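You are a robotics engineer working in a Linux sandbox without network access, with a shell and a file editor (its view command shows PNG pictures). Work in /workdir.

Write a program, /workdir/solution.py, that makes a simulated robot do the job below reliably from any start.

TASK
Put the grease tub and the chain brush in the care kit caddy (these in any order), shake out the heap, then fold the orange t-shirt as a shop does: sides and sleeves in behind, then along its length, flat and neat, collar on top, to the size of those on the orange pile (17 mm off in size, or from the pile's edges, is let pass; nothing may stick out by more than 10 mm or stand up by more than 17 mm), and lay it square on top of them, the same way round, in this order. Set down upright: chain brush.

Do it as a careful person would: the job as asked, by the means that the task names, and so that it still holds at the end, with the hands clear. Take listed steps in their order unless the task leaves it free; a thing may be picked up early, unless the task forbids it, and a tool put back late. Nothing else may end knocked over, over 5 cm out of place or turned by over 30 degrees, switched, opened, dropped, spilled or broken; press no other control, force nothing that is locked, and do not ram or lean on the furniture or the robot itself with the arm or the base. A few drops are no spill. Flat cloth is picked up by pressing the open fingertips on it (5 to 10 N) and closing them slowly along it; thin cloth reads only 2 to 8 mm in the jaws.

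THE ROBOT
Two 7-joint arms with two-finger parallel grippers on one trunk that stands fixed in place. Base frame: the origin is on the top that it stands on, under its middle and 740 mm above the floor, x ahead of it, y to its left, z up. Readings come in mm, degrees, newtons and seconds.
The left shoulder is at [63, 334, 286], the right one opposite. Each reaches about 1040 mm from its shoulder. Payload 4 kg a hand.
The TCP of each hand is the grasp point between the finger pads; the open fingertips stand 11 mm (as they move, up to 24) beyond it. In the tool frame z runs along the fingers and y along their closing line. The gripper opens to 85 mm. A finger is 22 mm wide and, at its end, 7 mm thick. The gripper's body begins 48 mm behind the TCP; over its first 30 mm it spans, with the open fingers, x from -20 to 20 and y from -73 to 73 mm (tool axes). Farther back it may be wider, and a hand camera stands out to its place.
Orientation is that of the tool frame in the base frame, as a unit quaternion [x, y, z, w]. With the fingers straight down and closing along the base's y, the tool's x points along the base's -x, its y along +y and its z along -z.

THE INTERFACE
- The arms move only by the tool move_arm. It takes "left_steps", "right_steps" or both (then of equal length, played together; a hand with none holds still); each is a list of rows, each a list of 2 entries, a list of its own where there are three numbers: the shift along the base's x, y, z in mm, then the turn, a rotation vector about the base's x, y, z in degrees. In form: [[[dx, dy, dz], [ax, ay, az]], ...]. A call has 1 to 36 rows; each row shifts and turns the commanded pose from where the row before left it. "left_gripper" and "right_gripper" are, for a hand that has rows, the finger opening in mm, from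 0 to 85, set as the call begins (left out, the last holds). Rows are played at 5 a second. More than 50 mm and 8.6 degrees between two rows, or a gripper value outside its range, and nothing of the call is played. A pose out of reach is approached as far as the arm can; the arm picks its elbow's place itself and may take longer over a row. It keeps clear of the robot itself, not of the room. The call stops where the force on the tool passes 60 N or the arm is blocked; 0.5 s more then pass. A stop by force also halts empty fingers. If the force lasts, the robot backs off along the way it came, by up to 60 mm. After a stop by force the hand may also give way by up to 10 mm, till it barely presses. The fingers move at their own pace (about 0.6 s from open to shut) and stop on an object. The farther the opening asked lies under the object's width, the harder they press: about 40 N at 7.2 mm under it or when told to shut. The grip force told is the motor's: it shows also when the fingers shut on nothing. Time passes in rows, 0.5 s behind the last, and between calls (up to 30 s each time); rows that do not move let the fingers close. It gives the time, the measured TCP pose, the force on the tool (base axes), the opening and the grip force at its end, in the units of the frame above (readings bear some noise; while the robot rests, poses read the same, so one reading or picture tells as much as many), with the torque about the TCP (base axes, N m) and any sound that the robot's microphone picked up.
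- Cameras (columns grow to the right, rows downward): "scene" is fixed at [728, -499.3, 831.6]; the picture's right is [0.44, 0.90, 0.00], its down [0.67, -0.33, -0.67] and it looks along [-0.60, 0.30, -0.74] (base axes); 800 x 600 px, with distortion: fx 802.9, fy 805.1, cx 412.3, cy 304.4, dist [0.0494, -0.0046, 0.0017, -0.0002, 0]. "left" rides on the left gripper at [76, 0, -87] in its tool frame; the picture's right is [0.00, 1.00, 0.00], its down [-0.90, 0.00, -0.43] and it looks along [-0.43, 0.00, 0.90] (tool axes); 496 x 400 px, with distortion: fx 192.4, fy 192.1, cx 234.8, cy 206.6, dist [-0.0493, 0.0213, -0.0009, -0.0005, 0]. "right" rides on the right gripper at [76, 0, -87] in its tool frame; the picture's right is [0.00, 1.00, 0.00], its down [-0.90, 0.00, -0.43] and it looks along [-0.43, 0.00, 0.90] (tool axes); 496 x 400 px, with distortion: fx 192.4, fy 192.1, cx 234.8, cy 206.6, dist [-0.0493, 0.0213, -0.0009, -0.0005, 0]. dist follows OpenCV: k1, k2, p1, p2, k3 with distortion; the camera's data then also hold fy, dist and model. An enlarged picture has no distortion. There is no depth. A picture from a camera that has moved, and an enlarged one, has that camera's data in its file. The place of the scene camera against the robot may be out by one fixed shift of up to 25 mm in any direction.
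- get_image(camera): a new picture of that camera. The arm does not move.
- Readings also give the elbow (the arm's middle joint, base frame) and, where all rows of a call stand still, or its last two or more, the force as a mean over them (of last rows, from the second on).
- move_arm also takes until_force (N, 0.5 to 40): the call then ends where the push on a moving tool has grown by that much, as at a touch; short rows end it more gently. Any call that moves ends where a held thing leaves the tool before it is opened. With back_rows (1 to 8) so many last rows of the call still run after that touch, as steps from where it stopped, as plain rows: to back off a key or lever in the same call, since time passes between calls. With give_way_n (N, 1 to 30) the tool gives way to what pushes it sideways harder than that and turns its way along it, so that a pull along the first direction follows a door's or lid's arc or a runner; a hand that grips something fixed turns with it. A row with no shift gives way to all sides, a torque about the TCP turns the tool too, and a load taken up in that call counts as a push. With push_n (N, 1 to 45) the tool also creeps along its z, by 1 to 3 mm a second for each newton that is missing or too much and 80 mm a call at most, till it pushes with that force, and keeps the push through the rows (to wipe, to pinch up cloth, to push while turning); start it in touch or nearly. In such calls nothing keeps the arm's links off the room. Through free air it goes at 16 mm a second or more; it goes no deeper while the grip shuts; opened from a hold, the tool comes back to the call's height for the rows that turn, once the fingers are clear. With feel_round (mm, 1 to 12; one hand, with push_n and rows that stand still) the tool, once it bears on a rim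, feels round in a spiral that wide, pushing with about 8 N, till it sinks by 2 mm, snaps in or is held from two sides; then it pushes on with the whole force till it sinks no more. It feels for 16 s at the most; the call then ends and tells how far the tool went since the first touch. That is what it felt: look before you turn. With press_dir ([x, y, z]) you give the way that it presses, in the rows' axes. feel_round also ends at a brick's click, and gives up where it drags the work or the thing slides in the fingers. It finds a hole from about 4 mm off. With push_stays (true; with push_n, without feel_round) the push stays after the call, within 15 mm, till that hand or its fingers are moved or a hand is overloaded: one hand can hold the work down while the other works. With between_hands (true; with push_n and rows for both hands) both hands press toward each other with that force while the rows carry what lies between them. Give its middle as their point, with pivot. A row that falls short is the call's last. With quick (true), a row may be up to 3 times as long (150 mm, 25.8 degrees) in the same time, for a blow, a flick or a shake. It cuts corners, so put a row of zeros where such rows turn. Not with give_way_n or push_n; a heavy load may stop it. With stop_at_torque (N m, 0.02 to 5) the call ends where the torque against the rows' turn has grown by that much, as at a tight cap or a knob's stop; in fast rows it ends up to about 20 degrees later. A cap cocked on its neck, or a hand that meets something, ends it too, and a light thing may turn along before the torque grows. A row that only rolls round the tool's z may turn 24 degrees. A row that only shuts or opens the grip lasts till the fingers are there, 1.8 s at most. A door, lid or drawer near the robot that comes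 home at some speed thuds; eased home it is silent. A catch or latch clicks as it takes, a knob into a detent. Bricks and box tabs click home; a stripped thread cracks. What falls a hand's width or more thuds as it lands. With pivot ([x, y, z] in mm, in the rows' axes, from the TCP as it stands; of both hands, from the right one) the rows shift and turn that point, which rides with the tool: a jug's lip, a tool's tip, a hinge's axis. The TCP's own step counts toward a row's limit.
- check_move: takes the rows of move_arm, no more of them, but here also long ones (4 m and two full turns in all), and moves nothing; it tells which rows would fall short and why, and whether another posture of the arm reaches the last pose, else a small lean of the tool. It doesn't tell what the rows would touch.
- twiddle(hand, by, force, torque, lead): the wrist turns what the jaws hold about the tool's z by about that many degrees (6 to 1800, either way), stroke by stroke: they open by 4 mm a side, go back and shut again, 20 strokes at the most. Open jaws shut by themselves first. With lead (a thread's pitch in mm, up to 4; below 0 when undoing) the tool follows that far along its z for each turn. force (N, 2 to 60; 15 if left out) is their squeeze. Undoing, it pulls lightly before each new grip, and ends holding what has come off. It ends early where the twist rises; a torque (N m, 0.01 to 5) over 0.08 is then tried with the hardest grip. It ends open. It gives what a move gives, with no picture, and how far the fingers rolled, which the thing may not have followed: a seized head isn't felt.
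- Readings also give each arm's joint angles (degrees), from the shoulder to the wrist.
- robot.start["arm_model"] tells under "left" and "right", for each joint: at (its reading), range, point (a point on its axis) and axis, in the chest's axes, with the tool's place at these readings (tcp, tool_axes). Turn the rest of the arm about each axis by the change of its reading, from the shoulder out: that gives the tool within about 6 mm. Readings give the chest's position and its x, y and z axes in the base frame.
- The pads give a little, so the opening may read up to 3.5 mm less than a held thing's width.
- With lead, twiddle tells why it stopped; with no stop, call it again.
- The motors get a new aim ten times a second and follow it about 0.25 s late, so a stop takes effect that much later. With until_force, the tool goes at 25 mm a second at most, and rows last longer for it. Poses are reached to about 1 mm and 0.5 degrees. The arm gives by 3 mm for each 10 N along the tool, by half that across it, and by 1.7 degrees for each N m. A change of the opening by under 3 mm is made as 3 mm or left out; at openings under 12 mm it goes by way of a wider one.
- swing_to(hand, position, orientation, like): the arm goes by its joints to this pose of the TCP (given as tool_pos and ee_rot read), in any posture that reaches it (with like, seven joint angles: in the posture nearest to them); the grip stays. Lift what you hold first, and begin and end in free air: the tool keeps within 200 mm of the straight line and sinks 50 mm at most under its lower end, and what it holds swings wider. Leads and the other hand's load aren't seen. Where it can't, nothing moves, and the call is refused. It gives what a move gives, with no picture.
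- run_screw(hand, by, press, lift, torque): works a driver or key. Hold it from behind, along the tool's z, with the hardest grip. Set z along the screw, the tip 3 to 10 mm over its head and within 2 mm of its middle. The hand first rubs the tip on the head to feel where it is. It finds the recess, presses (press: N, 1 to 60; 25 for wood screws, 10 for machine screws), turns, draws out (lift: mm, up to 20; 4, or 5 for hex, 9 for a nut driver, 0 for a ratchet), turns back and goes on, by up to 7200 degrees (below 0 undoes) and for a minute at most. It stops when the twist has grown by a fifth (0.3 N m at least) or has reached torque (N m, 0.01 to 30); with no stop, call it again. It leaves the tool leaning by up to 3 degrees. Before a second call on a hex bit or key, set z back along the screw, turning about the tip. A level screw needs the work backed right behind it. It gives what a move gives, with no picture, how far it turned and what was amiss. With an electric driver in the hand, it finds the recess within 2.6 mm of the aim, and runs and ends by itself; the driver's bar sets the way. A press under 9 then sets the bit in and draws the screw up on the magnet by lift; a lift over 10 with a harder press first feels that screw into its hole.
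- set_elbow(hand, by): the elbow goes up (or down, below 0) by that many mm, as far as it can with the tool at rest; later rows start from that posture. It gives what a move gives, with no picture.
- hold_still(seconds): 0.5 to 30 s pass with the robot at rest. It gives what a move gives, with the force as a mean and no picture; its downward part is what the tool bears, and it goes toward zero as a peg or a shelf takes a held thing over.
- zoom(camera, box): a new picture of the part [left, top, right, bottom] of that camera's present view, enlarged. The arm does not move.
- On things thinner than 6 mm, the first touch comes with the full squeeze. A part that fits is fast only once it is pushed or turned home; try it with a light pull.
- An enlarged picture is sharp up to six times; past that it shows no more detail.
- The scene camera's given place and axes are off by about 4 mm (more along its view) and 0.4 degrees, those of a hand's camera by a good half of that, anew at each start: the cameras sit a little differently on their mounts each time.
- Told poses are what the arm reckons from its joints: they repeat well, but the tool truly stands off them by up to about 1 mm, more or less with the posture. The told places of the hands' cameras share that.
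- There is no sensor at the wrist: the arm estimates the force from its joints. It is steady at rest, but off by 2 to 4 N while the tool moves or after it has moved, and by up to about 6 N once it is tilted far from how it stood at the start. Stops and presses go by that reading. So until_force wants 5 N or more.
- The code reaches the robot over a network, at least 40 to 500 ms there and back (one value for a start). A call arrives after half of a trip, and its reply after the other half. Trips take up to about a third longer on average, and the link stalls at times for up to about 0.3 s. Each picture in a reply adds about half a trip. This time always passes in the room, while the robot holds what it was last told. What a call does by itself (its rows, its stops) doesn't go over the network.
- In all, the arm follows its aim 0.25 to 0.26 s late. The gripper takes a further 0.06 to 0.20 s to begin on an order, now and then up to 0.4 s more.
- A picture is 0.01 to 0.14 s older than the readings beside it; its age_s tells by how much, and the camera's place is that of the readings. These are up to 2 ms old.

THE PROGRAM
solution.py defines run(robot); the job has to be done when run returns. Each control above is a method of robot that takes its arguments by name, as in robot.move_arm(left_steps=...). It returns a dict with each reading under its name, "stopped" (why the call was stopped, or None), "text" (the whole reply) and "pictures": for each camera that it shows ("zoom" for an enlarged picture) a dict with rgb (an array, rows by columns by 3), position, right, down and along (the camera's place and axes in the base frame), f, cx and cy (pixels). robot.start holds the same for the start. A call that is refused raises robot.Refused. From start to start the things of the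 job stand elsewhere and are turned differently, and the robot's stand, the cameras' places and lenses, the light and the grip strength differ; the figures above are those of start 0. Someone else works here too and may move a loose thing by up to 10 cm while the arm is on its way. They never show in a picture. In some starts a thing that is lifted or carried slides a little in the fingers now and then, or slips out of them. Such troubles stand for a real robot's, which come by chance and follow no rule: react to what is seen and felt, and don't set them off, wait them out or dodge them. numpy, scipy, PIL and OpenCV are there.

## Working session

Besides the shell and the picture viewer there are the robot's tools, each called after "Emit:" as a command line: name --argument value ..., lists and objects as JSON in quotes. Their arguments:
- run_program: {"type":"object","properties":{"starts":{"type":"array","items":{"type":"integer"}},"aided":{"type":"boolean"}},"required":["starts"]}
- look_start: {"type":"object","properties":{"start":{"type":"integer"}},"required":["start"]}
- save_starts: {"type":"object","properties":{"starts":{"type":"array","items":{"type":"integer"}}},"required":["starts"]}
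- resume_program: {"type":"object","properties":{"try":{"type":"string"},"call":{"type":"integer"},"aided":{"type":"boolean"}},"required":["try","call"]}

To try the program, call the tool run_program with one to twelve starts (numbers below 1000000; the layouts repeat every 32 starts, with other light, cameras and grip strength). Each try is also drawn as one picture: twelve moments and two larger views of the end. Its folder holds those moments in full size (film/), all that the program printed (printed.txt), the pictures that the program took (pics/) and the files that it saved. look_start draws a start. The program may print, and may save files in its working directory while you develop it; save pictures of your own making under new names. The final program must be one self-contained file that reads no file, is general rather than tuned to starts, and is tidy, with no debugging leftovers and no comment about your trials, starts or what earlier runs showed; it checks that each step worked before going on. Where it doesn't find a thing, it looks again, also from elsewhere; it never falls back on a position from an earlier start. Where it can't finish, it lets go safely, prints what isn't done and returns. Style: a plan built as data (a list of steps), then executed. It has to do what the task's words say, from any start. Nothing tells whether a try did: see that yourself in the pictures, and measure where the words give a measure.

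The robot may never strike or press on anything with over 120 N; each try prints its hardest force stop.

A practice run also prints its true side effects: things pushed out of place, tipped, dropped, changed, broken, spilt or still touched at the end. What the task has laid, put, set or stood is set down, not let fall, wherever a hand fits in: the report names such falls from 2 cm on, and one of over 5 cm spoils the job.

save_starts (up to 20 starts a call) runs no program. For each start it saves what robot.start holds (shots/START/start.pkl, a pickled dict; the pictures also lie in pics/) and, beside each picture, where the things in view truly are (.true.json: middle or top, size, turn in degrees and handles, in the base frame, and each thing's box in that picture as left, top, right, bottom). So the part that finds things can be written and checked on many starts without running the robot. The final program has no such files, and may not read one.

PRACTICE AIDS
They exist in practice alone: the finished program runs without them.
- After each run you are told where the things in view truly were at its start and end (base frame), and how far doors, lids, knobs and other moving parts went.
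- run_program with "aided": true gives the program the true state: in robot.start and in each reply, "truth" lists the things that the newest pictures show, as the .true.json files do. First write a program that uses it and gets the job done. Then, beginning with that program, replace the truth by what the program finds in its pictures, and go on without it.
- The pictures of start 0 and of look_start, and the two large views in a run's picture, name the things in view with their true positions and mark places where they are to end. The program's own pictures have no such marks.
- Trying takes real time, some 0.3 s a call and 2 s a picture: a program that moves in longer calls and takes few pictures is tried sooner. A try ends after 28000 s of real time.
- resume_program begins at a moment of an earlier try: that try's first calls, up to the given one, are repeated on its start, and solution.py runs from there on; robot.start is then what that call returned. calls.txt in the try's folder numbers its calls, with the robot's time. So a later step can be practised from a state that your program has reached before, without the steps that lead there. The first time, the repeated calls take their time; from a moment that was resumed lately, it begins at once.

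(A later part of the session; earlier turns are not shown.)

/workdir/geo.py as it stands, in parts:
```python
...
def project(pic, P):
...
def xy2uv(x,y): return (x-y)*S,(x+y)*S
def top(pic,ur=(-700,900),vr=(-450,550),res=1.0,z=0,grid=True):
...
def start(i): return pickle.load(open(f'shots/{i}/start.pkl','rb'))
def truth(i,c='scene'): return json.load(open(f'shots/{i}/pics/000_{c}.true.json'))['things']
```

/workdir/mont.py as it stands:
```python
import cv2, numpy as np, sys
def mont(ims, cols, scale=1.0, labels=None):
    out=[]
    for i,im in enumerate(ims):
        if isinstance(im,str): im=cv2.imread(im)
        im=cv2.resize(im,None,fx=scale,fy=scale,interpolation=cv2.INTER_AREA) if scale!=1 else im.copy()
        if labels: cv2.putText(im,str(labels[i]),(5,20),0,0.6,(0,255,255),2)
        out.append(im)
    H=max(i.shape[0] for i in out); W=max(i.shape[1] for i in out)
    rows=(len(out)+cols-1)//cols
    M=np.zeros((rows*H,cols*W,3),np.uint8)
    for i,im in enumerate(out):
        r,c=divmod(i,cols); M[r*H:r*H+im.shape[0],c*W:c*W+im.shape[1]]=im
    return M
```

View /workdir/v/a.png

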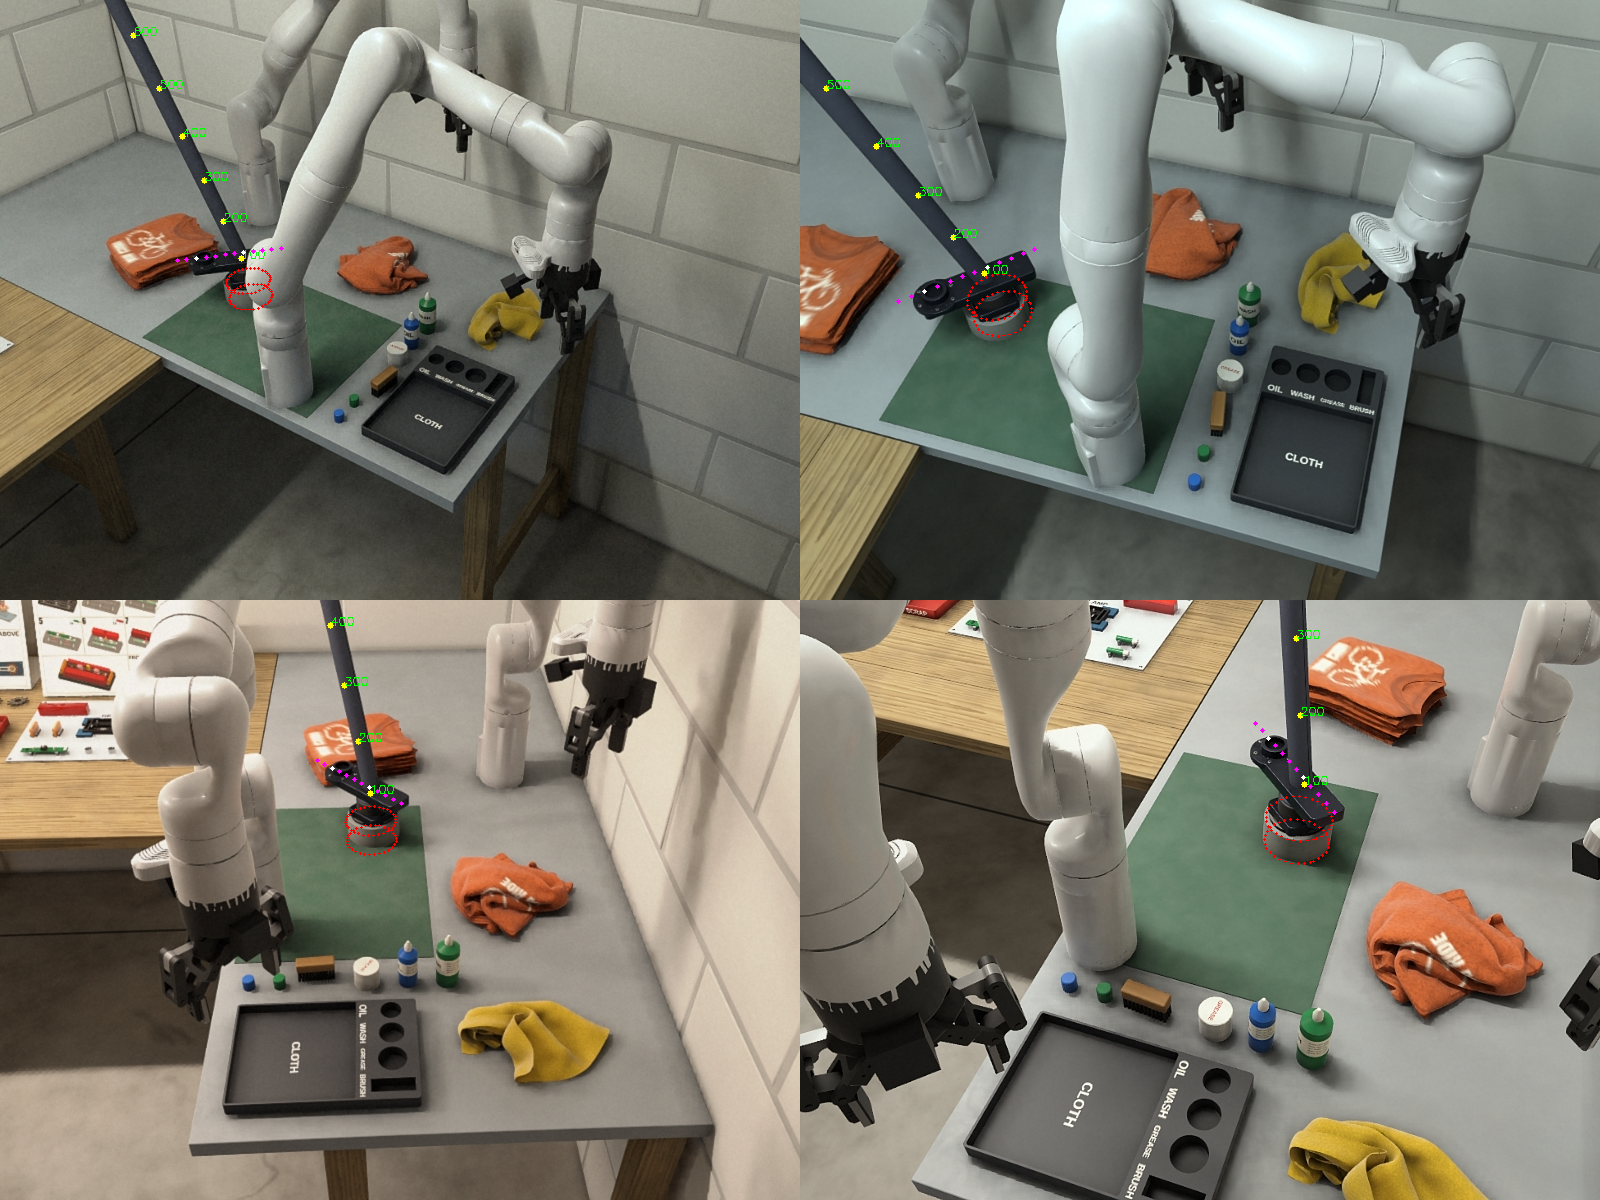

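```bash
cd /workdir; cat > col.py <<'E'
from geo import *; from mont import *
out=[]
for i in range(32):
    s=start(i); row=[]
    for c in ('scene','left','right'):
        p=s['pictures'][c]; im=cv2.GaussianBlur(p['rgb'],(0,0),1.5).astype(float)
        for t in truth(i,c):
            if t['name'] in('orange t-shirt','yellow polishing cloth','chain brush') and 'centre' in t:
                P=np.array(t['centre']); P[2]=36 if 'brush' in t['name'] else 30
                x,y=project(p,P).astype(int)
                if 6<x<im.shape[1]-6 and 6<y<im.shape[0]-6:
                    k=1 if 'brush' in t['name'] else 6
                    v=np.median(im[y-k:y+k+1,x-k:x+k+1].reshape(-1,3),0); row.append('%s/%s %3d %.2f %.2f'%(c[0],t['name'][0],v[0],v[1]/v[0],v[2]/v[0]))
    print(i,' | '.join(row))
E
python3 col.py; python3 -c "
from geo import *; from mont import *
cv2.imwrite('v/a.png',mont([start(i)['pictures'][c]['rgb'][:,:,::-1] for i in (1,2,5,12,14,21,25,29) for c in ('left','right')],4,0.9))"
```

```text
0 s/c 153 0.74 0.46 | s/o 235 0.89 0.77 | s/y 110 0.75 0.23 | l/y 132 0.79 0.26 | r/c 188 0.72 0.44 | r/y 236 0.81 0.31
1 s/c 199 0.74 0.48 | s/o 185 0.82 0.69 | s/y 169 0.73 0.17 | l/c 202 0.73 0.44 | l/o 196 0.48 0.26 | l/y 152 0.79 0.32 | r/c 207 0.76 0.50 | r/o 181 0.50 0.28 | r/y 159 0.79 0.38
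2 s/c 151 0.70 0.37 | s/o 202 0.50 0.27 | s/y 149 0.80 0.36 | l/o 170 0.48 0.24 | l/y 109 0.77 0.24 | r/y 157 0.86 0.28
3 s/c  76 0.68 0.36 | s/o 171 0.49 0.24 | s/y 128 0.77 0.21 | l/o 166 0.47 0.22 | l/y  80 0.74 0.16 | r/y 126 0.77 0.22
4 s/c 141 0.72 0.40 | s/o 196 0.52 0.29 | s/y 133 0.80 0.32 | l/o 204 0.51 0.28 | l/y 111 0.78 0.28 | r/y 144 0.81 0.29
5 s/c  14 0.79 0.50 | s/o 122 0.56 0.35 | s/y 170 0.81 0.24 | l/c 151 0.72 0.42 | l/o 176 0.48 0.24 | l/y 109 0.75 0.24 | r/c 198 0.74 0.46 | r/y 178 0.81 0.30
6 s/c 124 0.71 0.40 | s/o 153 0.54 0.32 | s/y 141 0.78 0.25 | l/y 100 0.77 0.22 | r/c 124 0.70 0.37 | r/y 126 0.78 0.25
7 s/c 136 0.71 0.40 | s/o 226 0.51 0.29 | s/y 212 0.80 0.29 | l/c 162 0.73 0.44 | l/o 199 0.49 0.25 | l/y 136 0.77 0.26 | r/c 181 0.75 0.44 | r/y 222 0.85 0.33
8 s/c 174 0.72 0.43 | s/o 196 0.49 0.27 | s/y 130 0.80 0.31 | l/o 207 0.50 0.26 | l/y 118 0.77 0.29 | r/y 169 0.81 0.30
9 s/c 102 0.69 0.39 | s/o 126 0.63 0.46 | s/y 204 0.79 0.27 | l/o 206 0.50 0.28 | l/y 141 0.79 0.28 | r/y 179 0.85 0.33
10 s/c  56 0.73 0.46 | s/o 178 0.56 0.39 | s/y 152 0.76 0.18 | l/c 181 0.73 0.45 | l/o 197 0.49 0.26 | l/y 139 0.78 0.30 | r/c 194 0.73 0.44 | r/o 211 0.51 0.29 | r/y 184 0.80 0.30
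11 s/c 154 0.78 0.54 | s/o 214 0.51 0.29 | s/y 150 0.77 0.28 | l/c 166 0.72 0.41 | l/o 200 0.50 0.27 | l/y 115 0.83 0.40 | r/c 172 0.74 0.43 | r/y 165 0.79 0.28
12 s/c  14 0.79 0.57 | s/o 197 0.91 0.81 | s/y  20 1.00 0.85 | l/o 219 0.52 0.27 | l/y 136 0.81 0.27 | r/c 161 0.69 0.37 | r/y 174 0.77 0.28
13 s/c 139 0.70 0.39 | s/o 179 0.53 0.33 | s/y  29 0.93 0.83 | l/c 167 0.72 0.44 | l/o 200 0.48 0.26 | l/y 134 0.75 0.28 | r/c 130 0.68 0.37 | r/y 163 0.76 0.26
14 s/c  76 0.76 0.46 | s/o 151 0.52 0.30 | s/y 124 0.84 0.26 | l/o 163 0.50 0.28 | l/y  88 0.78 0.24 | r/c 120 0.68 0.37 | r/o 175 0.49 0.27 | r/y 135 0.76 0.26
15 s/c 118 0.74 0.42 | s/o 172 0.59 0.40 | s/y 136 0.77 0.18 | l/o 182 0.49 0.26 | l/y 109 0.79 0.27 | r/c 144 0.74 0.42 | r/y 150 0.82 0.29
16 s/c 145 0.70 0.41 | s/o 249 0.90 0.79 | s/y 167 0.75 0.18 | l/o 236 0.50 0.28 | l/y 133 0.75 0.25 | r/c 153 0.72 0.43 | r/o 252 0.54 0.33 | r/y 178 0.79 0.30
17 s/c  21 0.76 0.52 | s/o 106 0.64 0.43 | s/y 156 0.80 0.22 | l/c 165 0.70 0.40 | l/o 182 0.47 0.24 | l/y 115 0.77 0.28 | r/c 168 0.73 0.42 | r/y 148 0.79 0.28
18 s/c 112 0.76 0.42 | s/o 206 0.55 0.33 | s/y 195 0.86 0.25 | l/c 166 0.74 0.44 | l/o 178 0.49 0.25 | l/y 105 0.77 0.28 | r/c 203 0.72 0.43 | r/y 183 0.79 0.30
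19 s/c  60 0.72 0.42 | s/o 177 0.52 0.29 | s/y 149 0.83 0.25 | l/o 193 0.50 0.26 | l/y 100 0.77 0.23 | r/y 127 0.78 0.27
20 s/c  11 0.73 0.55 | s/o 136 0.57 0.32 | s/y 100 0.73 0.13 | l/o 190 0.48 0.25 | l/y 117 0.77 0.26 | r/c 128 0.71 0.40 | r/y 138 0.80 0.28
21 s/c 100 0.68 0.37 | s/o 175 0.47 0.23 | s/y 159 0.76 0.26 | l/o 175 0.50 0.26 | l/y 106 0.77 0.25 | r/c 148 0.74 0.41 | r/y 149 0.83 0.31
22 s/c  90 0.72 0.41 | s/o 213 0.62 0.42 | l/o 222 0.54 0.30 | l/y 134 0.83 0.31 | r/c 151 0.76 0.44 | r/y 167 0.85 0.34
23 s/c  60 0.73 0.42 | s/o  97 0.60 0.42 | s/y 103 0.78 0.17 | l/o 177 0.49 0.25 | l/y 109 0.78 0.23 | r/y 129 0.81 0.29
24 s/c 117 0.74 0.42 | s/o 174 0.53 0.30 | s/y 130 0.84 0.27 | l/c 133 0.73 0.43 | l/o 173 0.49 0.25 | l/y 110 0.78 0.25 | r/y 172 0.80 0.24
25 s/c 110 0.79 0.45 | s/o 163 0.56 0.34 | s/y 108 0.88 0.32 | l/c 147 0.71 0.41 | l/o 201 0.49 0.25 | l/y 123 0.78 0.29 | r/c 139 0.72 0.41 | r/y 134 0.78 0.26
26 s/c 142 0.78 0.56 | s/o 208 0.54 0.34 | s/y  22 0.91 0.86 | l/o 225 0.51 0.30 | l/y 130 0.78 0.29 | r/y 157 0.78 0.32
27 s/c  70 0.76 0.49 | s/o 145 0.54 0.33 | l/c 170 0.76 0.46 | l/o 154 0.49 0.25 | l/y 122 0.80 0.30 | r/c 192 0.73 0.47 | r/o 151 0.45 0.23 | r/y 154 0.76 0.26
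28 s/c 133 0.68 0.38 | s/o 166 0.48 0.27 | s/y 165 0.78 0.27 | l/c 139 0.67 0.40 | l/o 161 0.43 0.21 | l/y 107 0.71 0.22 | r/y 156 0.76 0.22
29 s/c 108 0.72 0.39 | s/o 147 0.51 0.30 | s/y 128 0.82 0.26 | l/c 129 0.76 0.48 | l/o 164 0.50 0.28 | l/y 112 0.81 0.31 | r/y 159 0.82 0.28
30 s/c  57 0.67 0.37 | s/o 143 0.58 0.39 | s/y 188 0.78 0.22 | l/o 214 0.49 0.27 | l/y 133 0.75 0.27 | r/c 173 0.69 0.36 | r/y 188 0.80 0.29
31 s/c  50 0.60 0.32 | s/o 104 0.52 0.34 | s/y 169 0.74 0.24 | l/c 169 0.71 0.44 | l/o 203 0.48 0.26 | l/y 125 0.76 0.27 | r/c 134 0.71 0.41 | r/o 177 0.51 0.29 | r/y 129 0.79 0.26
```

View /workdir/v/a.png

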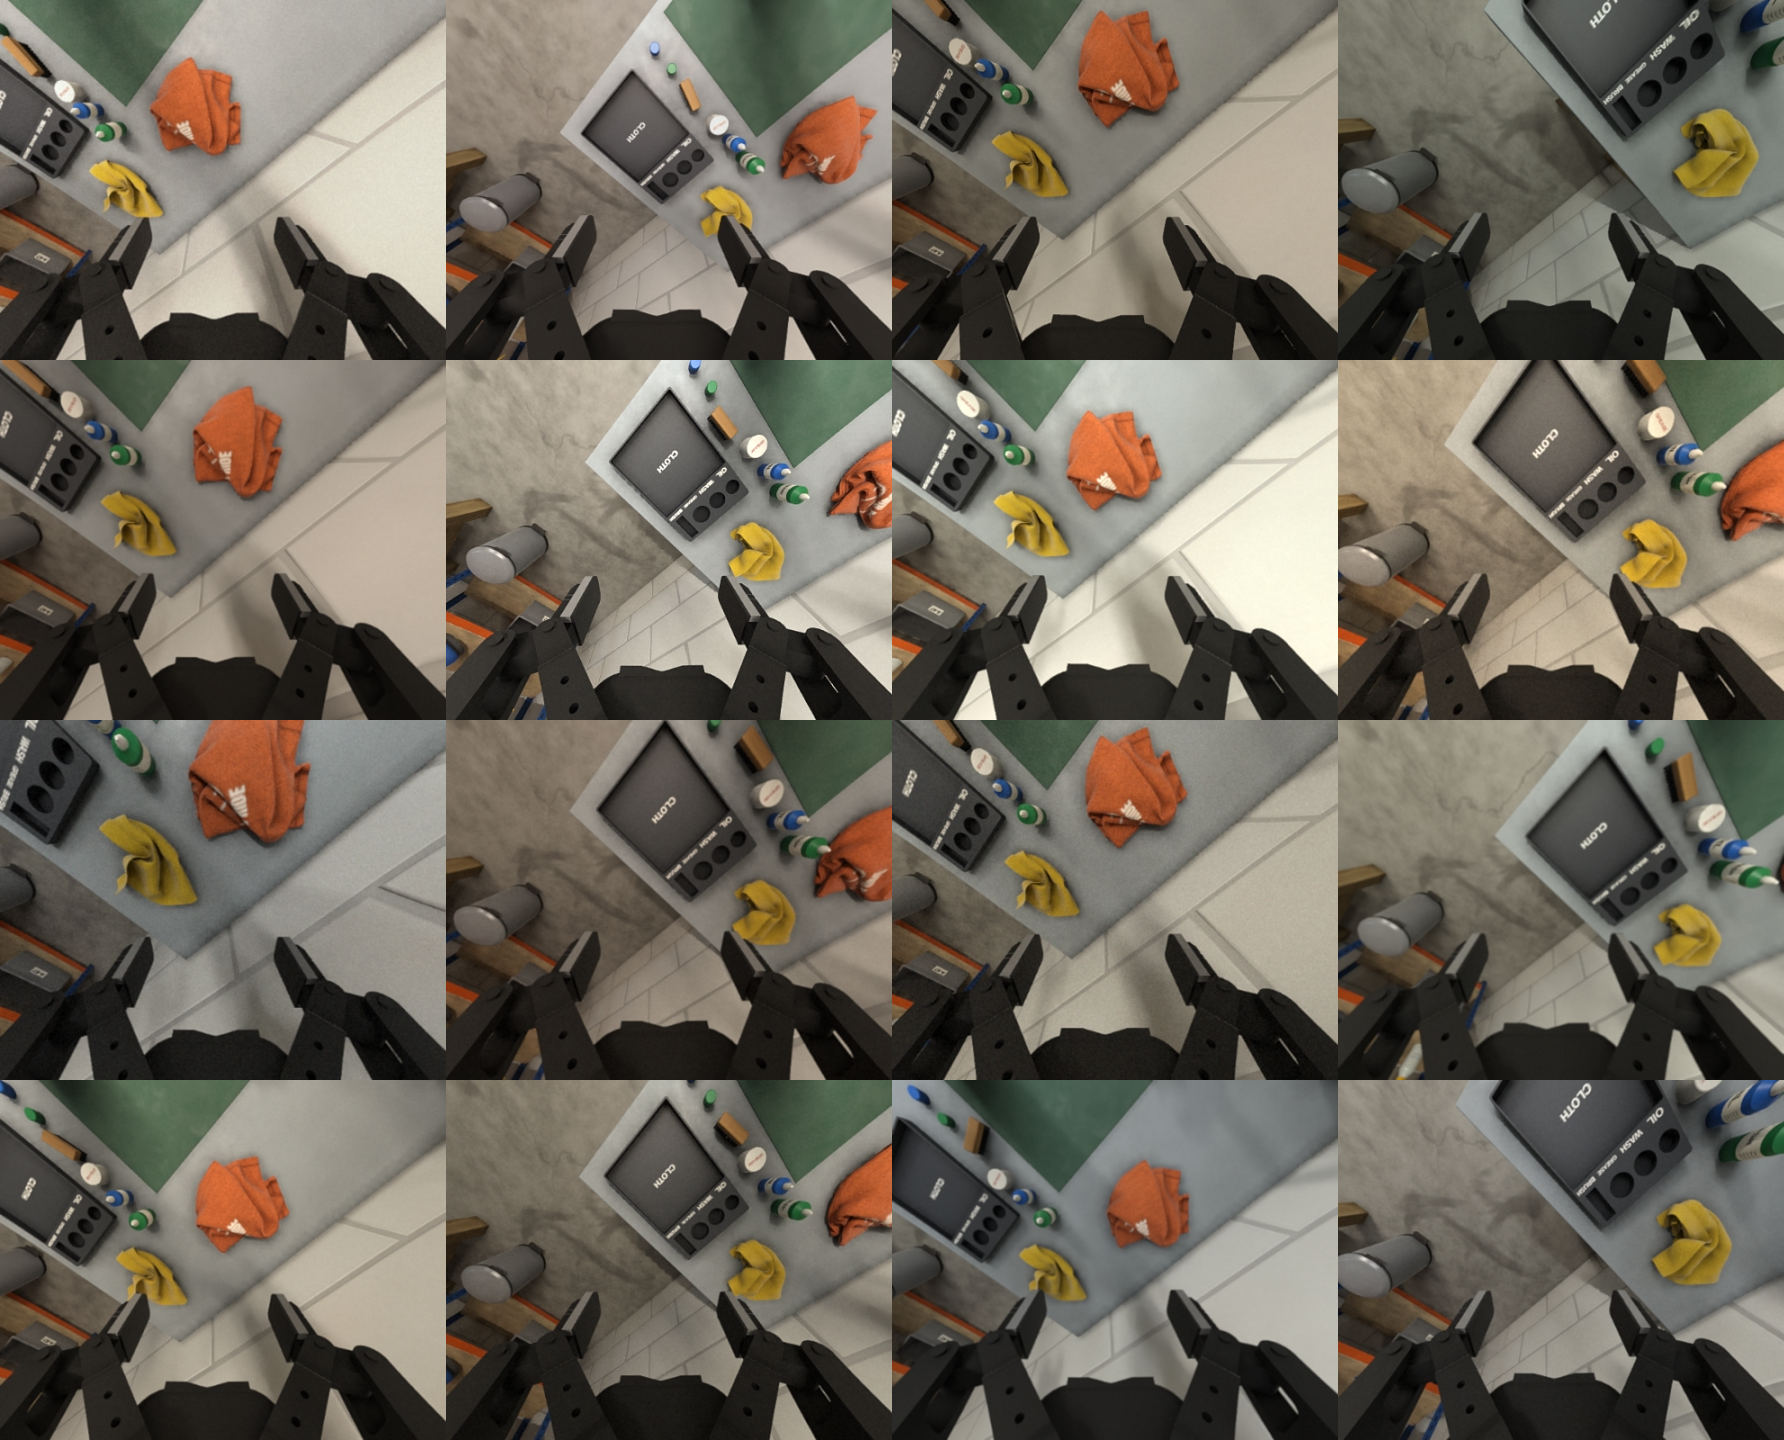

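```bash
cd /workdir; python3 -c "
from geo import *; from mont import *
ims=[]
for f,s in (('runs/005_start0/p001.pkl',0),('runs/005_start30/p001.pkl',30),('runs/004_start0/p005.pkl',0),('runs/004_start0/p002.pkl',0)):
    p=pickle.load(open(f,'rb'))['pic']
    im=top(p,(0,330),(100,400),0.5,z=5)
    for t in truth(s):
        if t['name']=='orange t-shirt':
            for k,c in enumerate(t['own_corners']+[t['neck']]):
                u,v=xy2uv(*c[:2]); cv2.putText(im,str(k),(int(u*2),int((400-v)*2)),0,.6,(255,0,0),2); cv2.circle(im,(int(u*2),int((400-v)*2)),3,(255,0,0),-1)
    ims.append(im)
cv2.imwrite('v/a.png',mont(ims,2))"
```

```text
(no output)
```

View /workdir/v/a.png

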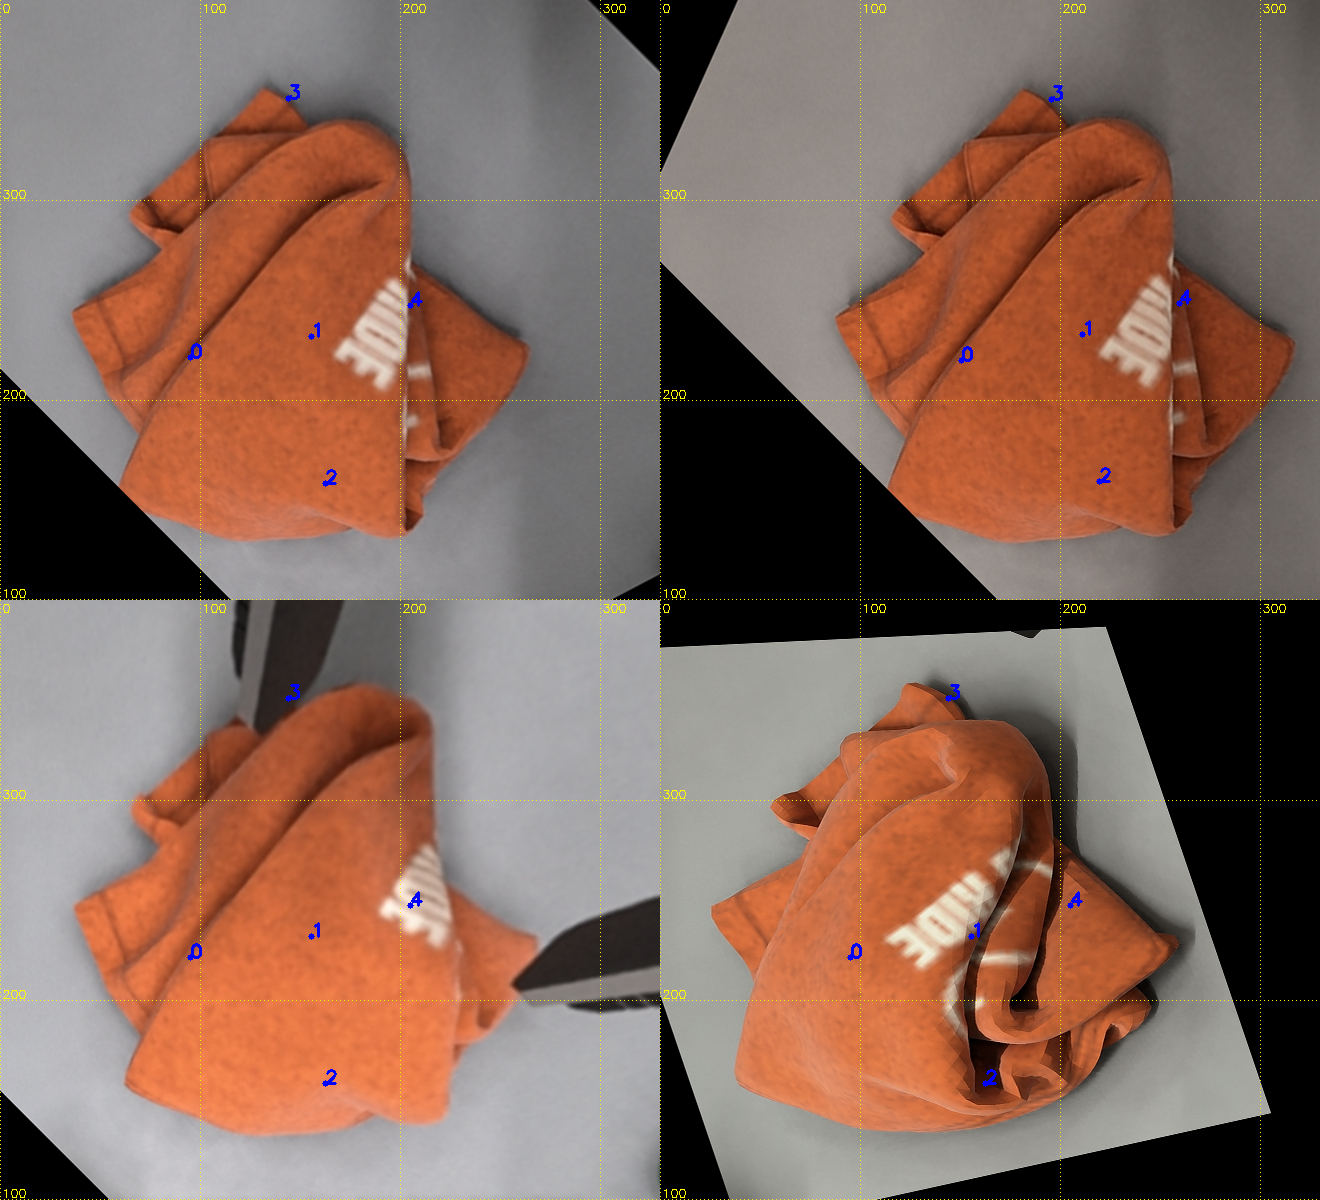

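```bash
cd /workdir; mkdir -p src; cat > src/a_geometry.py <<'E'
import cv2
import numpy as np
from scipy import ndimage
from scipy.optimize import least_squares
from scipy.spatial.transform import Rotation

# ---------------------------------------------------------------------------------------------
# Geometry. Work is done in the bench frame: u along the wall, v toward the wall, z up (mm).
# A hand's pose is [u, v, z, yaw, lean u, lean v]: yaw is the direction of the camera's side,
# lean is the tilt (degrees) toward which the fingers point.
# ---------------------------------------------------------------------------------------------
BENCH = Rotation.from_euler("z", -45, degrees=True).as_matrix()
WALL = 450.0
HANDS = ("left", "right")
FOOT = {"left": (BENCH.T @ [60, 330, 0])[:2], "right": (BENCH.T @ [60, -330, 0])[:2]}
SHOULDER_Z, UPPER_ARM, FOREARM, WRIST_TO_TCP = 286.0, 421.0, 314.0, 310.0
TIP = 24.0


class Trouble(Exception):
    """A step did not go as planned."""


def other(hand):
    return "right" if hand == "left" else "left"


def norm(a):
    return np.linalg.norm(a, axis=-1)


def unit(a):
    a = np.asarray(a, float)
    return a / np.maximum(norm(a), 1e-9)[..., None]


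def heading(d):
    return np.degrees(np.arctan2(d[1], d[0]))


def toward(angle):
    return np.array([np.cos(np.radians(angle)), np.sin(np.radians(angle))])


def left_of(d):
    return np.array([-d[1], d[0]])


def wrap(angle):
    return (angle + 180) % 360 - 180


def pose(xy, z, yaw, lean=(0, 0)):
    return np.array([xy[0], xy[1], z, yaw, lean[0], lean[1]], float)


def moved(q, by=(0, 0), up=0.0):
    return q + np.array([by[0], by[1], up, 0, 0, 0])


def tool_axes(q):
    """The tool's axes (as columns) in the bench frame, for one pose or many."""
    q = np.asarray(q, float)
    zero = np.zeros_like(q[..., 0])
    tilt = Rotation.from_rotvec(np.stack([q[..., 5], -q[..., 4], zero], -1), degrees=True)
    turn = Rotation.from_rotvec(np.stack([zero, zero, q[..., 3]], -1), degrees=True)
    return (tilt * turn).as_matrix() * [1, -1, -1]


def pose_from_reading(position, quaternion):
    axes = BENCH.T @ Rotation.from_quat(quaternion).as_matrix()
    lean = unit(axes[:2, 2]) * np.degrees(np.arccos(np.clip(-axes[2, 2], -1, 1)))
    upright = Rotation.from_rotvec([-lean[1], lean[0], 0], degrees=True).as_matrix() @ axes
    return np.array([*(BENCH.T @ position), heading(upright[:, 0]), *lean])


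def in_range(hand, xy, yaw):
    """The same direction, counted so that the wrist's end stop is not crossed."""
    outward = heading(np.asarray(xy[:2]) - FOOT[hand])
    return outward + wrap(yaw - outward)


def balls_along(a, b, radius, count):
    return [[*p, radius] for p in np.linspace(a, b, count)]


def hand_balls(opening):
    """Balls [x, y, z, radius] that cover a hand, in its tool frame."""
    half = opening / 2
    balls = [[0, 0, -75, 40], [0, 0, -120, 45], [0, 0, -175, 45], [0, 0, -240, 45], [0, 0, -310, 58],
             [76, 0, -97, 20], [65, 28, -170, 24], [65, -28, -170, 24], [-52, 0, -110, 24]]
    for side in (1, -1):
        balls += [[0, side * (half + 3), 12, 12], [0, side * (half + 10), -22, 17],
                  [0, side * (0.3 * half + 40), -62, 21]]
    return np.array(balls, float)


POST = np.array([[0, 0, 5, 50], [0, 0, 40, 48], [0, 0, 75, 36]]
                + balls_along([-78, -78, 118], [44, 44, 102], 30, 8)
                + balls_along([-6, -6, 120], [-150, -150, 940], 20, 36), float)


def arm_balls(hand, q, opening):
    """Centres [poses, balls, 3] and radii of hand and arm, the elbow taken to stand upright.
    Also gives the room that the joints have left, as a length."""
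    q = np.atleast_2d(q)
    axes, own = tool_axes(q), hand_balls(opening)
    centres = q[:, None, :3] + np.einsum("nij,bj->nbi", axes, own[:, :3])
    shoulder = np.array([*FOOT[hand], SHOULDER_Z])
    wrist = q[:, :3] - WRIST_TO_TCP * axes[:, :, 2]
    span, line = norm(wrist - shoulder), unit(wrist - shoulder)
    along = np.clip((UPPER_ARM ** 2 - FOREARM ** 2 + span ** 2) / (2 * span), 0, UPPER_ARM)
    upward = unit([0, 0, 1] - line * line[:, 2:])
    elbow = shoulder + line * along[:, None] + upward * np.sqrt(UPPER_ARM ** 2 - along ** 2)[:, None]
    share = np.array([0.25, 0.5, 0.75, 1.0])[None, :, None]
    forearm = wrist[:, None] + share * (elbow - wrist)[:, None]
    upper = shoulder + (share - 0.25) * (elbow - shoulder)[:, None]
    radii = np.concatenate([own[:, 3], [45, 45, 48, 62, 66, 50, 48, 48]])
    bend = np.degrees(np.arccos(np.clip(np.sum(unit(wrist - elbow) * axes[:, :, 2], 1), -1, 1)))
    offset = wrist[:, :2] - FOOT[hand]
    twist = np.abs(q[:, 3] - heading(unit(q[:, :2] - FOOT[hand]).T))
    twist = np.minimum(twist, np.abs(twist - 360) + 40) if hand == "left" else twist
    slack = np.min([span - 235, 730 - span, norm(offset) - 120, 3 * (116 - bend), 3 * (168 - twist)], 0)
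    return np.concatenate([centres, forearm, upper], 1), radii, slack


def ball_gaps(centres, radii, balls):
    gaps = norm(centres[:, :, None] - balls[..., None, :, :3]) - radii[:, None] - balls[..., None, :, 3]
    return gaps.min((1, 2))


def clearances(hand, q, opening, things=None):
    """How far each pose keeps the arm from the wall, the post, itself, its limits and things."""
    centres, radii, slack = arm_balls(hand, q, opening)
    own = len(hand_balls(opening))
    column = np.array(balls_along([*FOOT[hand], 0], [*FOOT[hand], 230], 50, 6) + [[*FOOT[hand], 286, 68]])
    upper = np.concatenate([centres[:, -3:], np.broadcast_to(radii[-3:, None], (len(centres), 3, 1))], 2)
    result = {"joints": slack,
              "wall": (WALL - centres[:, :, 1] - radii).min(1),
              "post": ball_gaps(centres, radii, POST),
              "itself": np.minimum(ball_gaps(centres[:, :own], radii[:own], column),
                                   ball_gaps(centres[:, :own], radii[:own], upper))}
    if things is not None and len(things):
        result["things"] = ball_gaps(centres, radii, np.asarray(things, float))
    return result


def room(hand, q, opening, things=None):
    return np.min(list(clearances(hand, q, opening, things).values()), 0)


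def as_balls(hand, q, opening):
    centres, radii, _ = arm_balls(hand, q, opening)
    return np.concatenate([centres, np.broadcast_to(radii[:, None], (*centres.shape[:2], 1))], 2)
E
cat > src/b_arms.py <<'E'


# ---------------------------------------------------------------------------------------------
# Motion
# ---------------------------------------------------------------------------------------------
LEANS = np.array([[0.0, 0.0]] + [t * toward(a) for t in range(6, 61, 6) for a in range(0, 360, 20)])


class Arms:
    """Moves both hands through poses and keeps the newest readings."""

    def __init__(self, robot):
        self.robot = robot
        self.reading = dict(robot.start)
        self.things = np.zeros((0, 4))
        self.aim = {}
        for hand in HANDS:
            q = self.measured(hand)
            roll = self.reading[hand + "_joint angles"][6] * (-1 if hand == "left" else 1)
            expected = heading(q[:2] - FOOT[hand]) + roll
            q[3] = expected + wrap(q[3] - expected)
            self.aim[hand] = q

    def measured(self, hand):
        q = pose_from_reading(self.reading[hand + "_tool_pos"], self.reading[hand + "_ee_rot"])
        if hand in self.aim:
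            q[3] = self.aim[hand][3] + wrap(q[3] - self.aim[hand][3])
        return q

    def gap(self, hand):
        return self.reading[hand + "_finger_gap"]

    def force(self, hand):
        return BENCH.T @ self.reading[hand + "_force"]

    def stance(self, hand, xy, z, yaw, opening=10, margin=22, avoid=None, prefer=(0, 0), level=1.0):
        """The pose at this place with the least lean that keeps the arm clear.
        level > 1 shuns leans that raise one fingertip above the other."""
        poses = np.array([pose(xy, z, yaw, lean) for lean in LEANS])
        things = self.things if avoid is None else np.vstack([self.things, avoid])
        lack = np.maximum(margin - room(hand, poses, opening, things), 0)
        sideways = np.abs(LEANS @ left_of(toward(yaw)))
        return poses[np.argmin(3 * lack + norm(LEANS - prefer) + (level - 1) * sideways)]

    def trace(self, paths, step, turn):
        """Cuts the hands' paths into poses that lie one row apart."""
        poses = {hand: [self.aim[hand]] for hand in paths}
        for i in range(max(len(path) for path in paths.values())):
            goals = {hand: path[min(i, len(path) - 1)] for hand, path in paths.items()}
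            length = step[i] if np.ndim(step) else step
            moves = [goals[hand] - poses[hand][-1] for hand in paths]
            count = max(max(norm(d[:3]) / length, 1.03 * norm(d[3:]) / turn, 1) for d in moves)
            for hand in paths:
                poses[hand] += list(np.linspace(poses[hand][-1], goals[hand], int(np.ceil(count)) + 1)[1:])
        return {hand: np.array(chain) for hand, chain in poses.items()}

    def go(self, paths, step=49.0, turn=8.4, grip=None, **options):
        """Takes the hands through their poses together. Tells whether a touch ended the move."""
        chains = self.trace({hand: np.atleast_2d(path) for hand, path in paths.items()}, step, turn)
        count = len(next(iter(chains.values()))) - 1
        for first in range(0, count, 36):
            call = dict(options)
            for hand, chain in chains.items():
                part = chain[first:first + 37]
                axes = Rotation.from_matrix(BENCH @ tool_axes(part))
                turns = (axes[1:] * axes[:-1].inv()).as_rotvec(degrees=True)
                call[hand + "_steps"] = np.stack([np.diff(part[:, :3], axis=0) @ BENCH.T, turns], 1).tolist()
                opening = grip.get(hand) if isinstance(grip, dict) else grip
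                if opening is not None:
                    call[hand + "_gripper"] = float(opening)
                self.aim[hand] = part[-1].copy()
            reply = self.robot.move_arm(**call)
            self.reading.update(reply)
            trace_move(self, chains, first, reply, grip, options) #DEV
            short = "out of reach" in reply["text"] and any(
                norm(self.measured(hand)[:3] - self.aim[hand][:3]) > 8 for hand in chains)
            if reply["stopped"] or short or "push_n" in options:
                for hand in chains:
                    self.aim[hand] = self.measured(hand)
                    self.aim[hand][2] -= 0.3 * max(self.force(hand)[2], 0)
            if reply["stopped"] and "as much as was asked" in reply["stopped"]:
                return True
            if reply["stopped"] or short:
                raise Trouble(reply["stopped"] or "a pose was out of reach")
        return False

    def grip(self, hands, opening, rows=2, **options):
        self.go({hand: [self.aim[hand]] * rows for hand in hands}, grip=opening, **options)

    def look(self, camera, box=None):
        if box is None:
            reply = self.robot.get_image(camera=camera)
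        else:
            reply = self.robot.zoom(camera=camera, box=[int(round(side)) for side in box])
        trace_picture(self, camera, box, reply) #DEV
        return View(reply["pictures"][camera if box is None else "zoom"])
E
cat > src/c_vision.py <<'E'


# ---------------------------------------------------------------------------------------------
# Pictures
# ---------------------------------------------------------------------------------------------
class View:
    """A picture with its camera, in the bench frame."""

    def __init__(self, picture):
        self.rgb = np.ascontiguousarray(picture["rgb"])
        self.eye = BENCH.T @ picture["position"]
        self.axes = np.array([picture["right"], picture["down"], picture["along"]]) @ BENCH
        self.matrix = np.array([[picture["f"], 0, picture["cx"]],
                                [0, picture.get("fy", picture["f"]), picture["cy"]], [0, 0, 1.0]])
        self.dist = np.zeros(5) if picture.get("dist") is None else np.array(picture["dist"], float)

    def project(self, points):
        local = (np.asarray(points, float) - self.eye) @ self.axes.T
        depth = np.maximum(local[..., 2], 1e-3)
        x, y = np.clip(local[..., 0] / depth, -3, 3), np.clip(local[..., 1] / depth, -3, 3)
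        k1, k2, p1, p2, k3 = self.dist
        r2 = x * x + y * y
        gain = 1 + np.minimum(r2, 3) * (k1 + np.minimum(r2, 3) * (k2 + np.minimum(r2, 3) * k3))
        x, y = (x * gain + 2 * p1 * x * y + p2 * (r2 + 2 * x * x),
                y * gain + p1 * (r2 + 2 * y * y) + 2 * p2 * x * y)
        return np.stack([x, y], -1) * np.diag(self.matrix)[:2] + self.matrix[:2, 2]

    def rays(self, pixels):
        flat = cv2.undistortPoints(np.asarray(pixels, float).reshape(-1, 1, 2), self.matrix, self.dist)[:, 0]
        return np.column_stack([flat, np.ones(len(flat))]) @ self.axes

    def on_level(self, pixels, z):
        rays = self.rays(pixels)
        return (self.eye + rays * ((z - self.eye[2]) / np.minimum(rays[:, 2:], -1e-3)))[:, :2]

    def box_round(self, points, border=6):
        pixels = self.project(points)
        size = self.rgb.shape[1::-1]
        return [*np.clip(pixels.min(0) - border, 0, size), *np.clip(pixels.max(0) + border, 0, size)]

    def plan(self, low, high, z, scale=1.0):
        return Plan(self, low, high, z, scale)


class Plan:
    """A picture laid onto the level z, seen from above: columns along u, rows along v."""

    def __init__(self, view, low, high, z, scale):
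        self.low, self.scale, self.eye, self.z = np.array(low, float), scale, view.eye, z
        u, v = np.meshgrid(np.arange(low[0], high[0], scale), np.arange(low[1], high[1], scale))
        pixels = view.project(np.stack([u, v, np.full_like(u, z)], -1)).astype(np.float32)
        self.grid = np.stack([u, v], -1)
        self.rgb = cv2.remap(view.rgb, pixels[..., 0], pixels[..., 1], cv2.INTER_LINEAR)
        self.seen = np.all((pixels > 1) & (pixels < np.array(view.rgb.shape[1::-1]) - 2), -1)

    def place(self, pixels):
        return self.low + np.asarray(pixels, float) * self.scale

    def sample(self, image, points, order=1):
        index = (np.asarray(points) - self.low) / self.scale
        return ndimage.map_coordinates(image, [index[..., 1], index[..., 0]], order=order, mode="nearest")


def disc(radius):
    size = 2 * int(round(radius)) + 1
    return cv2.getStructuringElement(cv2.MORPH_ELLIPSE, (size, size))


def opened(mask, radius):
    return cv2.morphologyEx(mask.astype(np.uint8), cv2.MORPH_OPEN, disc(radius)) > 0


def closed(mask, radius):
    return cv2.morphologyEx(mask.astype(np.uint8), cv2.MORPH_CLOSE, disc(radius)) > 0


def grown(mask, radius):
    return cv2.dilate(mask.astype(np.uint8), disc(radius)) > 0


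def blobs(mask, least):
    """The connected parts of a mask with at least so many pixels, the largest first."""
    count, labels, stats, _ = cv2.connectedComponentsWithStats(mask.astype(np.uint8))
    order = 1 + np.argsort(-stats[1:, cv2.CC_STAT_AREA])
    return [labels == k for k in order if stats[k, cv2.CC_STAT_AREA] >= least]


def warm_hue(rgb):
    """Hue from red (0) to yellow (1), saturation and redness of each pixel."""
    r, g, b = cv2.split(cv2.GaussianBlur(rgb, (0, 0), 0.8).astype(np.float32))
    return (g - b) / np.maximum(r - b, 1), (r - b) / np.maximum(r, 1), r


def orange(rgb):
    hue, saturation, red = warm_hue(rgb)
    return (hue < 0.46) & (hue > 0.05) & (saturation > 0.5) & (red > 38)


def cloth_mask(plan):
    """The largest orange patch of a plan, its print included."""
    parts = blobs(opened(orange(plan.rgb) & plan.seen, 1), 400 / plan.scale ** 2)
    if not parts:
        raise Trouble("the shirt is not in view")
    return ndimage.binary_fill_holes(closed(parts[0], 3 / plan.scale))


def cloth_tip(plan, mask, direction, bite=14.0):
    """The corner that reaches farthest in a direction: where to pinch it, and the way it points."""
    points = plan.grid[opened(mask, 2 / plan.scale)]
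    reach = points @ unit(direction)
    tip = points[reach > reach.max() - 2].mean(0)
    tip = points[np.argmin(norm(points - tip))]
    outward = unit(tip - points[norm(points - tip) < 30].mean(0))
    return tip - bite * outward, outward


def lowest_hanging(view, xy, top):
    """The height of the lower end of the cloth that hangs from the place xy."""
    rows, columns = np.nonzero(opened(orange(view.rgb), 1))
    if len(rows) < 50:
        raise Trouble("no shirt hangs from the hand")
    rays = view.rays(np.column_stack([columns, rows]))
    reach = (rays[:, :2] @ (xy - view.eye[:2])) / np.sum(rays[:, :2] ** 2, 1)
    points = view.eye + rays * reach[:, None]
    near = (reach > 0) & (norm(points[:, :2] - xy) < 110) & (points[:, 2] < top)
    if near.sum() < 50:
        raise Trouble("no shirt hangs from the hand")
    return np.sort(points[near, 2])[5]
E
cat > src/z_dev.py <<'E'


import pickle, time
DEV = {"n": 0, "t": time.time(), "truth": None}
def dev_shirt(reply):
    for t in reply.get("truth") or []:
        if t["name"] == "orange t-shirt":
            DEV["truth"] = t
            return t
def dev_corners():
    t = DEV["truth"]
    return np.array([BENCH.T @ c for c in t["own_corners"] + [t["neck"]]])
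def trace_move(arms, chains, first, reply, grip, options):
    for line in reply["text"].split("\n"):
        if not line.startswith(("left_", "right_", "time_s", "chest", "left joints", "right joints", "stopped in row 1 (", "stops so")):
            print("   >", line[:200])
    full = {h: chains[h][first:first + 37] if h in chains else arms.aim[h][None] for h in HANDS}
    for h, c in chains.items():
        c = c[first:first + 37]
        cl = clearances(h, c, arms.gap(h), arms.things)
        cen, rad, _ = arm_balls(h, c, arms.gap(h))
        cl["arm"] = ball_gaps(cen, rad, as_balls(other(h), full[other(h)], arms.gap(other(h))))
        tight = {k: (int(v.min()), int(v.argmin())) for k, v in cl.items() if v.min() < 12}
        q = arms.measured(h)
        print("%s %2d r%3.0f t%.1f" % (h[0], len(c) - 1, time.time() - DEV["t"], reply["time_s"]), np.round(q).astype(int).tolist(),
              "e%.1f" % norm(q[:3] - arms.aim[h][:3]), "F", np.round(arms.force(h)).astype(int).tolist(), "gap", arms.gap(h),
              options or "", "J", np.round(reply[h + "_joint angles"]).astype(int).tolist(), ("TIGHT %s" % tight) if tight else "")
    DEV["t"] = time.time()
def trace_picture(arms, camera, box, reply):
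    DEV["n"] += 1
    t = dev_shirt(reply)
    print("pic", DEV["n"], camera, "zoom" if box is not None else "", *([np.round(dev_corners()).astype(int).tolist(), "open", t["lies_open"], "top", t["top_z"]] if t else []))
    p = dict(reply["pictures"][camera if box is None else "zoom"])
    p["rgb"] = cv2.imencode(".png", p["rgb"])[1]
    pickle.dump({"pic": p, "truth": reply.get("truth"), "aim": arms.aim, "camera": camera}, open("p%03d.pkl" % DEV["n"], "wb"))
    DEV["t"] = time.time()
def dev_draw(name, plan, mask=None, points=(), lines=()):
    im = np.ascontiguousarray(plan.rgb[:, :, ::-1])
    if mask is not None:
        cv2.drawContours(im, cv2.findContours(mask.astype(np.uint8), cv2.RETR_LIST, cv2.CHAIN_APPROX_NONE)[0], -1, (255, 255, 0), 1)
    px = lambda p: np.round((np.asarray(p)[..., :2] - plan.low) / plan.scale).astype(np.int32)
    for l in lines:
        cv2.polylines(im, [px(l)], True, (255, 0, 0), 1)
    for p in points:
        cv2.circle(im, tuple(px(p).tolist()), 4, (0, 255, 0), -1)
    cv2.imwrite("d%03d_%s.jpg" % (DEV["n"], name), im[::-1])
E
cat > build.sh <<'E'
#!/bin/bash
cd /workdir; cat src/[a-y]_*.py src/z_dev.py "$@" > solution.py; python3 -c "import ast;ast.parse(open('solution.py').read())"; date
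E
chmod +x build.sh
cat > dev.py <<'E'
import glob
for _f in sorted(glob.glob('/workdir/src/[a-y]_*.py'))+['/workdir/src/z_dev.py']: exec(compile(open(_f).read(),_f,'exec'))
from mont import mont
def run_dir(r): return sorted(glob.glob('/workdir/runs/'+r+'*'))[0] if '_' not in r else '/workdir/runs/'+r
def load(r,n):
    d=pickle.load(open(run_dir(r)+'/p%03d.pkl'%n,'rb')); p=d['pic']
    if p['rgb'].ndim<3: p['rgb']=cv2.imdecode(p['rgb'],1)
    return View(p),d
def bgr(x): return np.ascontiguousarray(x[:,:,::-1])
def pim(plan): return np.ascontiguousarray(plan.rgb[::-1,:,::-1])
E
python3 -c "
from dev import *
for h,q in [('left',[-170,346,303,0,0,2]),('left',[73,282,25,-55,0,0]),('left',[-60,130,120,0,0,0]),('left',[-100,245,400,-130,0,-30]),('right',[171,198,600,-60,-10,35]),('right',[142,139,26,-60,0,0])]:
    print(h,q,{k:int(v[0]) for k,v in clearances(h,np.array(q,float),40).items()})
"
```

```text
left [-170, 346, 303, 0, 0, 2] {'joints': -57, 'wall': 39, 'post': 141, 'itself': -27}
left [73, 282, 25, -55, 0, 0] {'joints': 33, 'wall': 101, 'post': 141, 'itself': 96}
left [-60, 130, 120, 0, 0, 0] {'joints': 8, 'wall': 108, 'post': 68, 'itself': 79}
left [-100, 245, 400, -130, 0, -30] {'joints': 10, 'wall': -8, 'post': 227, 'itself': 32}
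right [171, 198, 600, -60, -10, 35] {'joints': 8, 'wall': 222, 'post': 260, 'itself': 233}
right [142, 139, 26, -60, 0, 0] {'joints': -12, 'wall': 241, 'post': 42, 'itself': 157}
```

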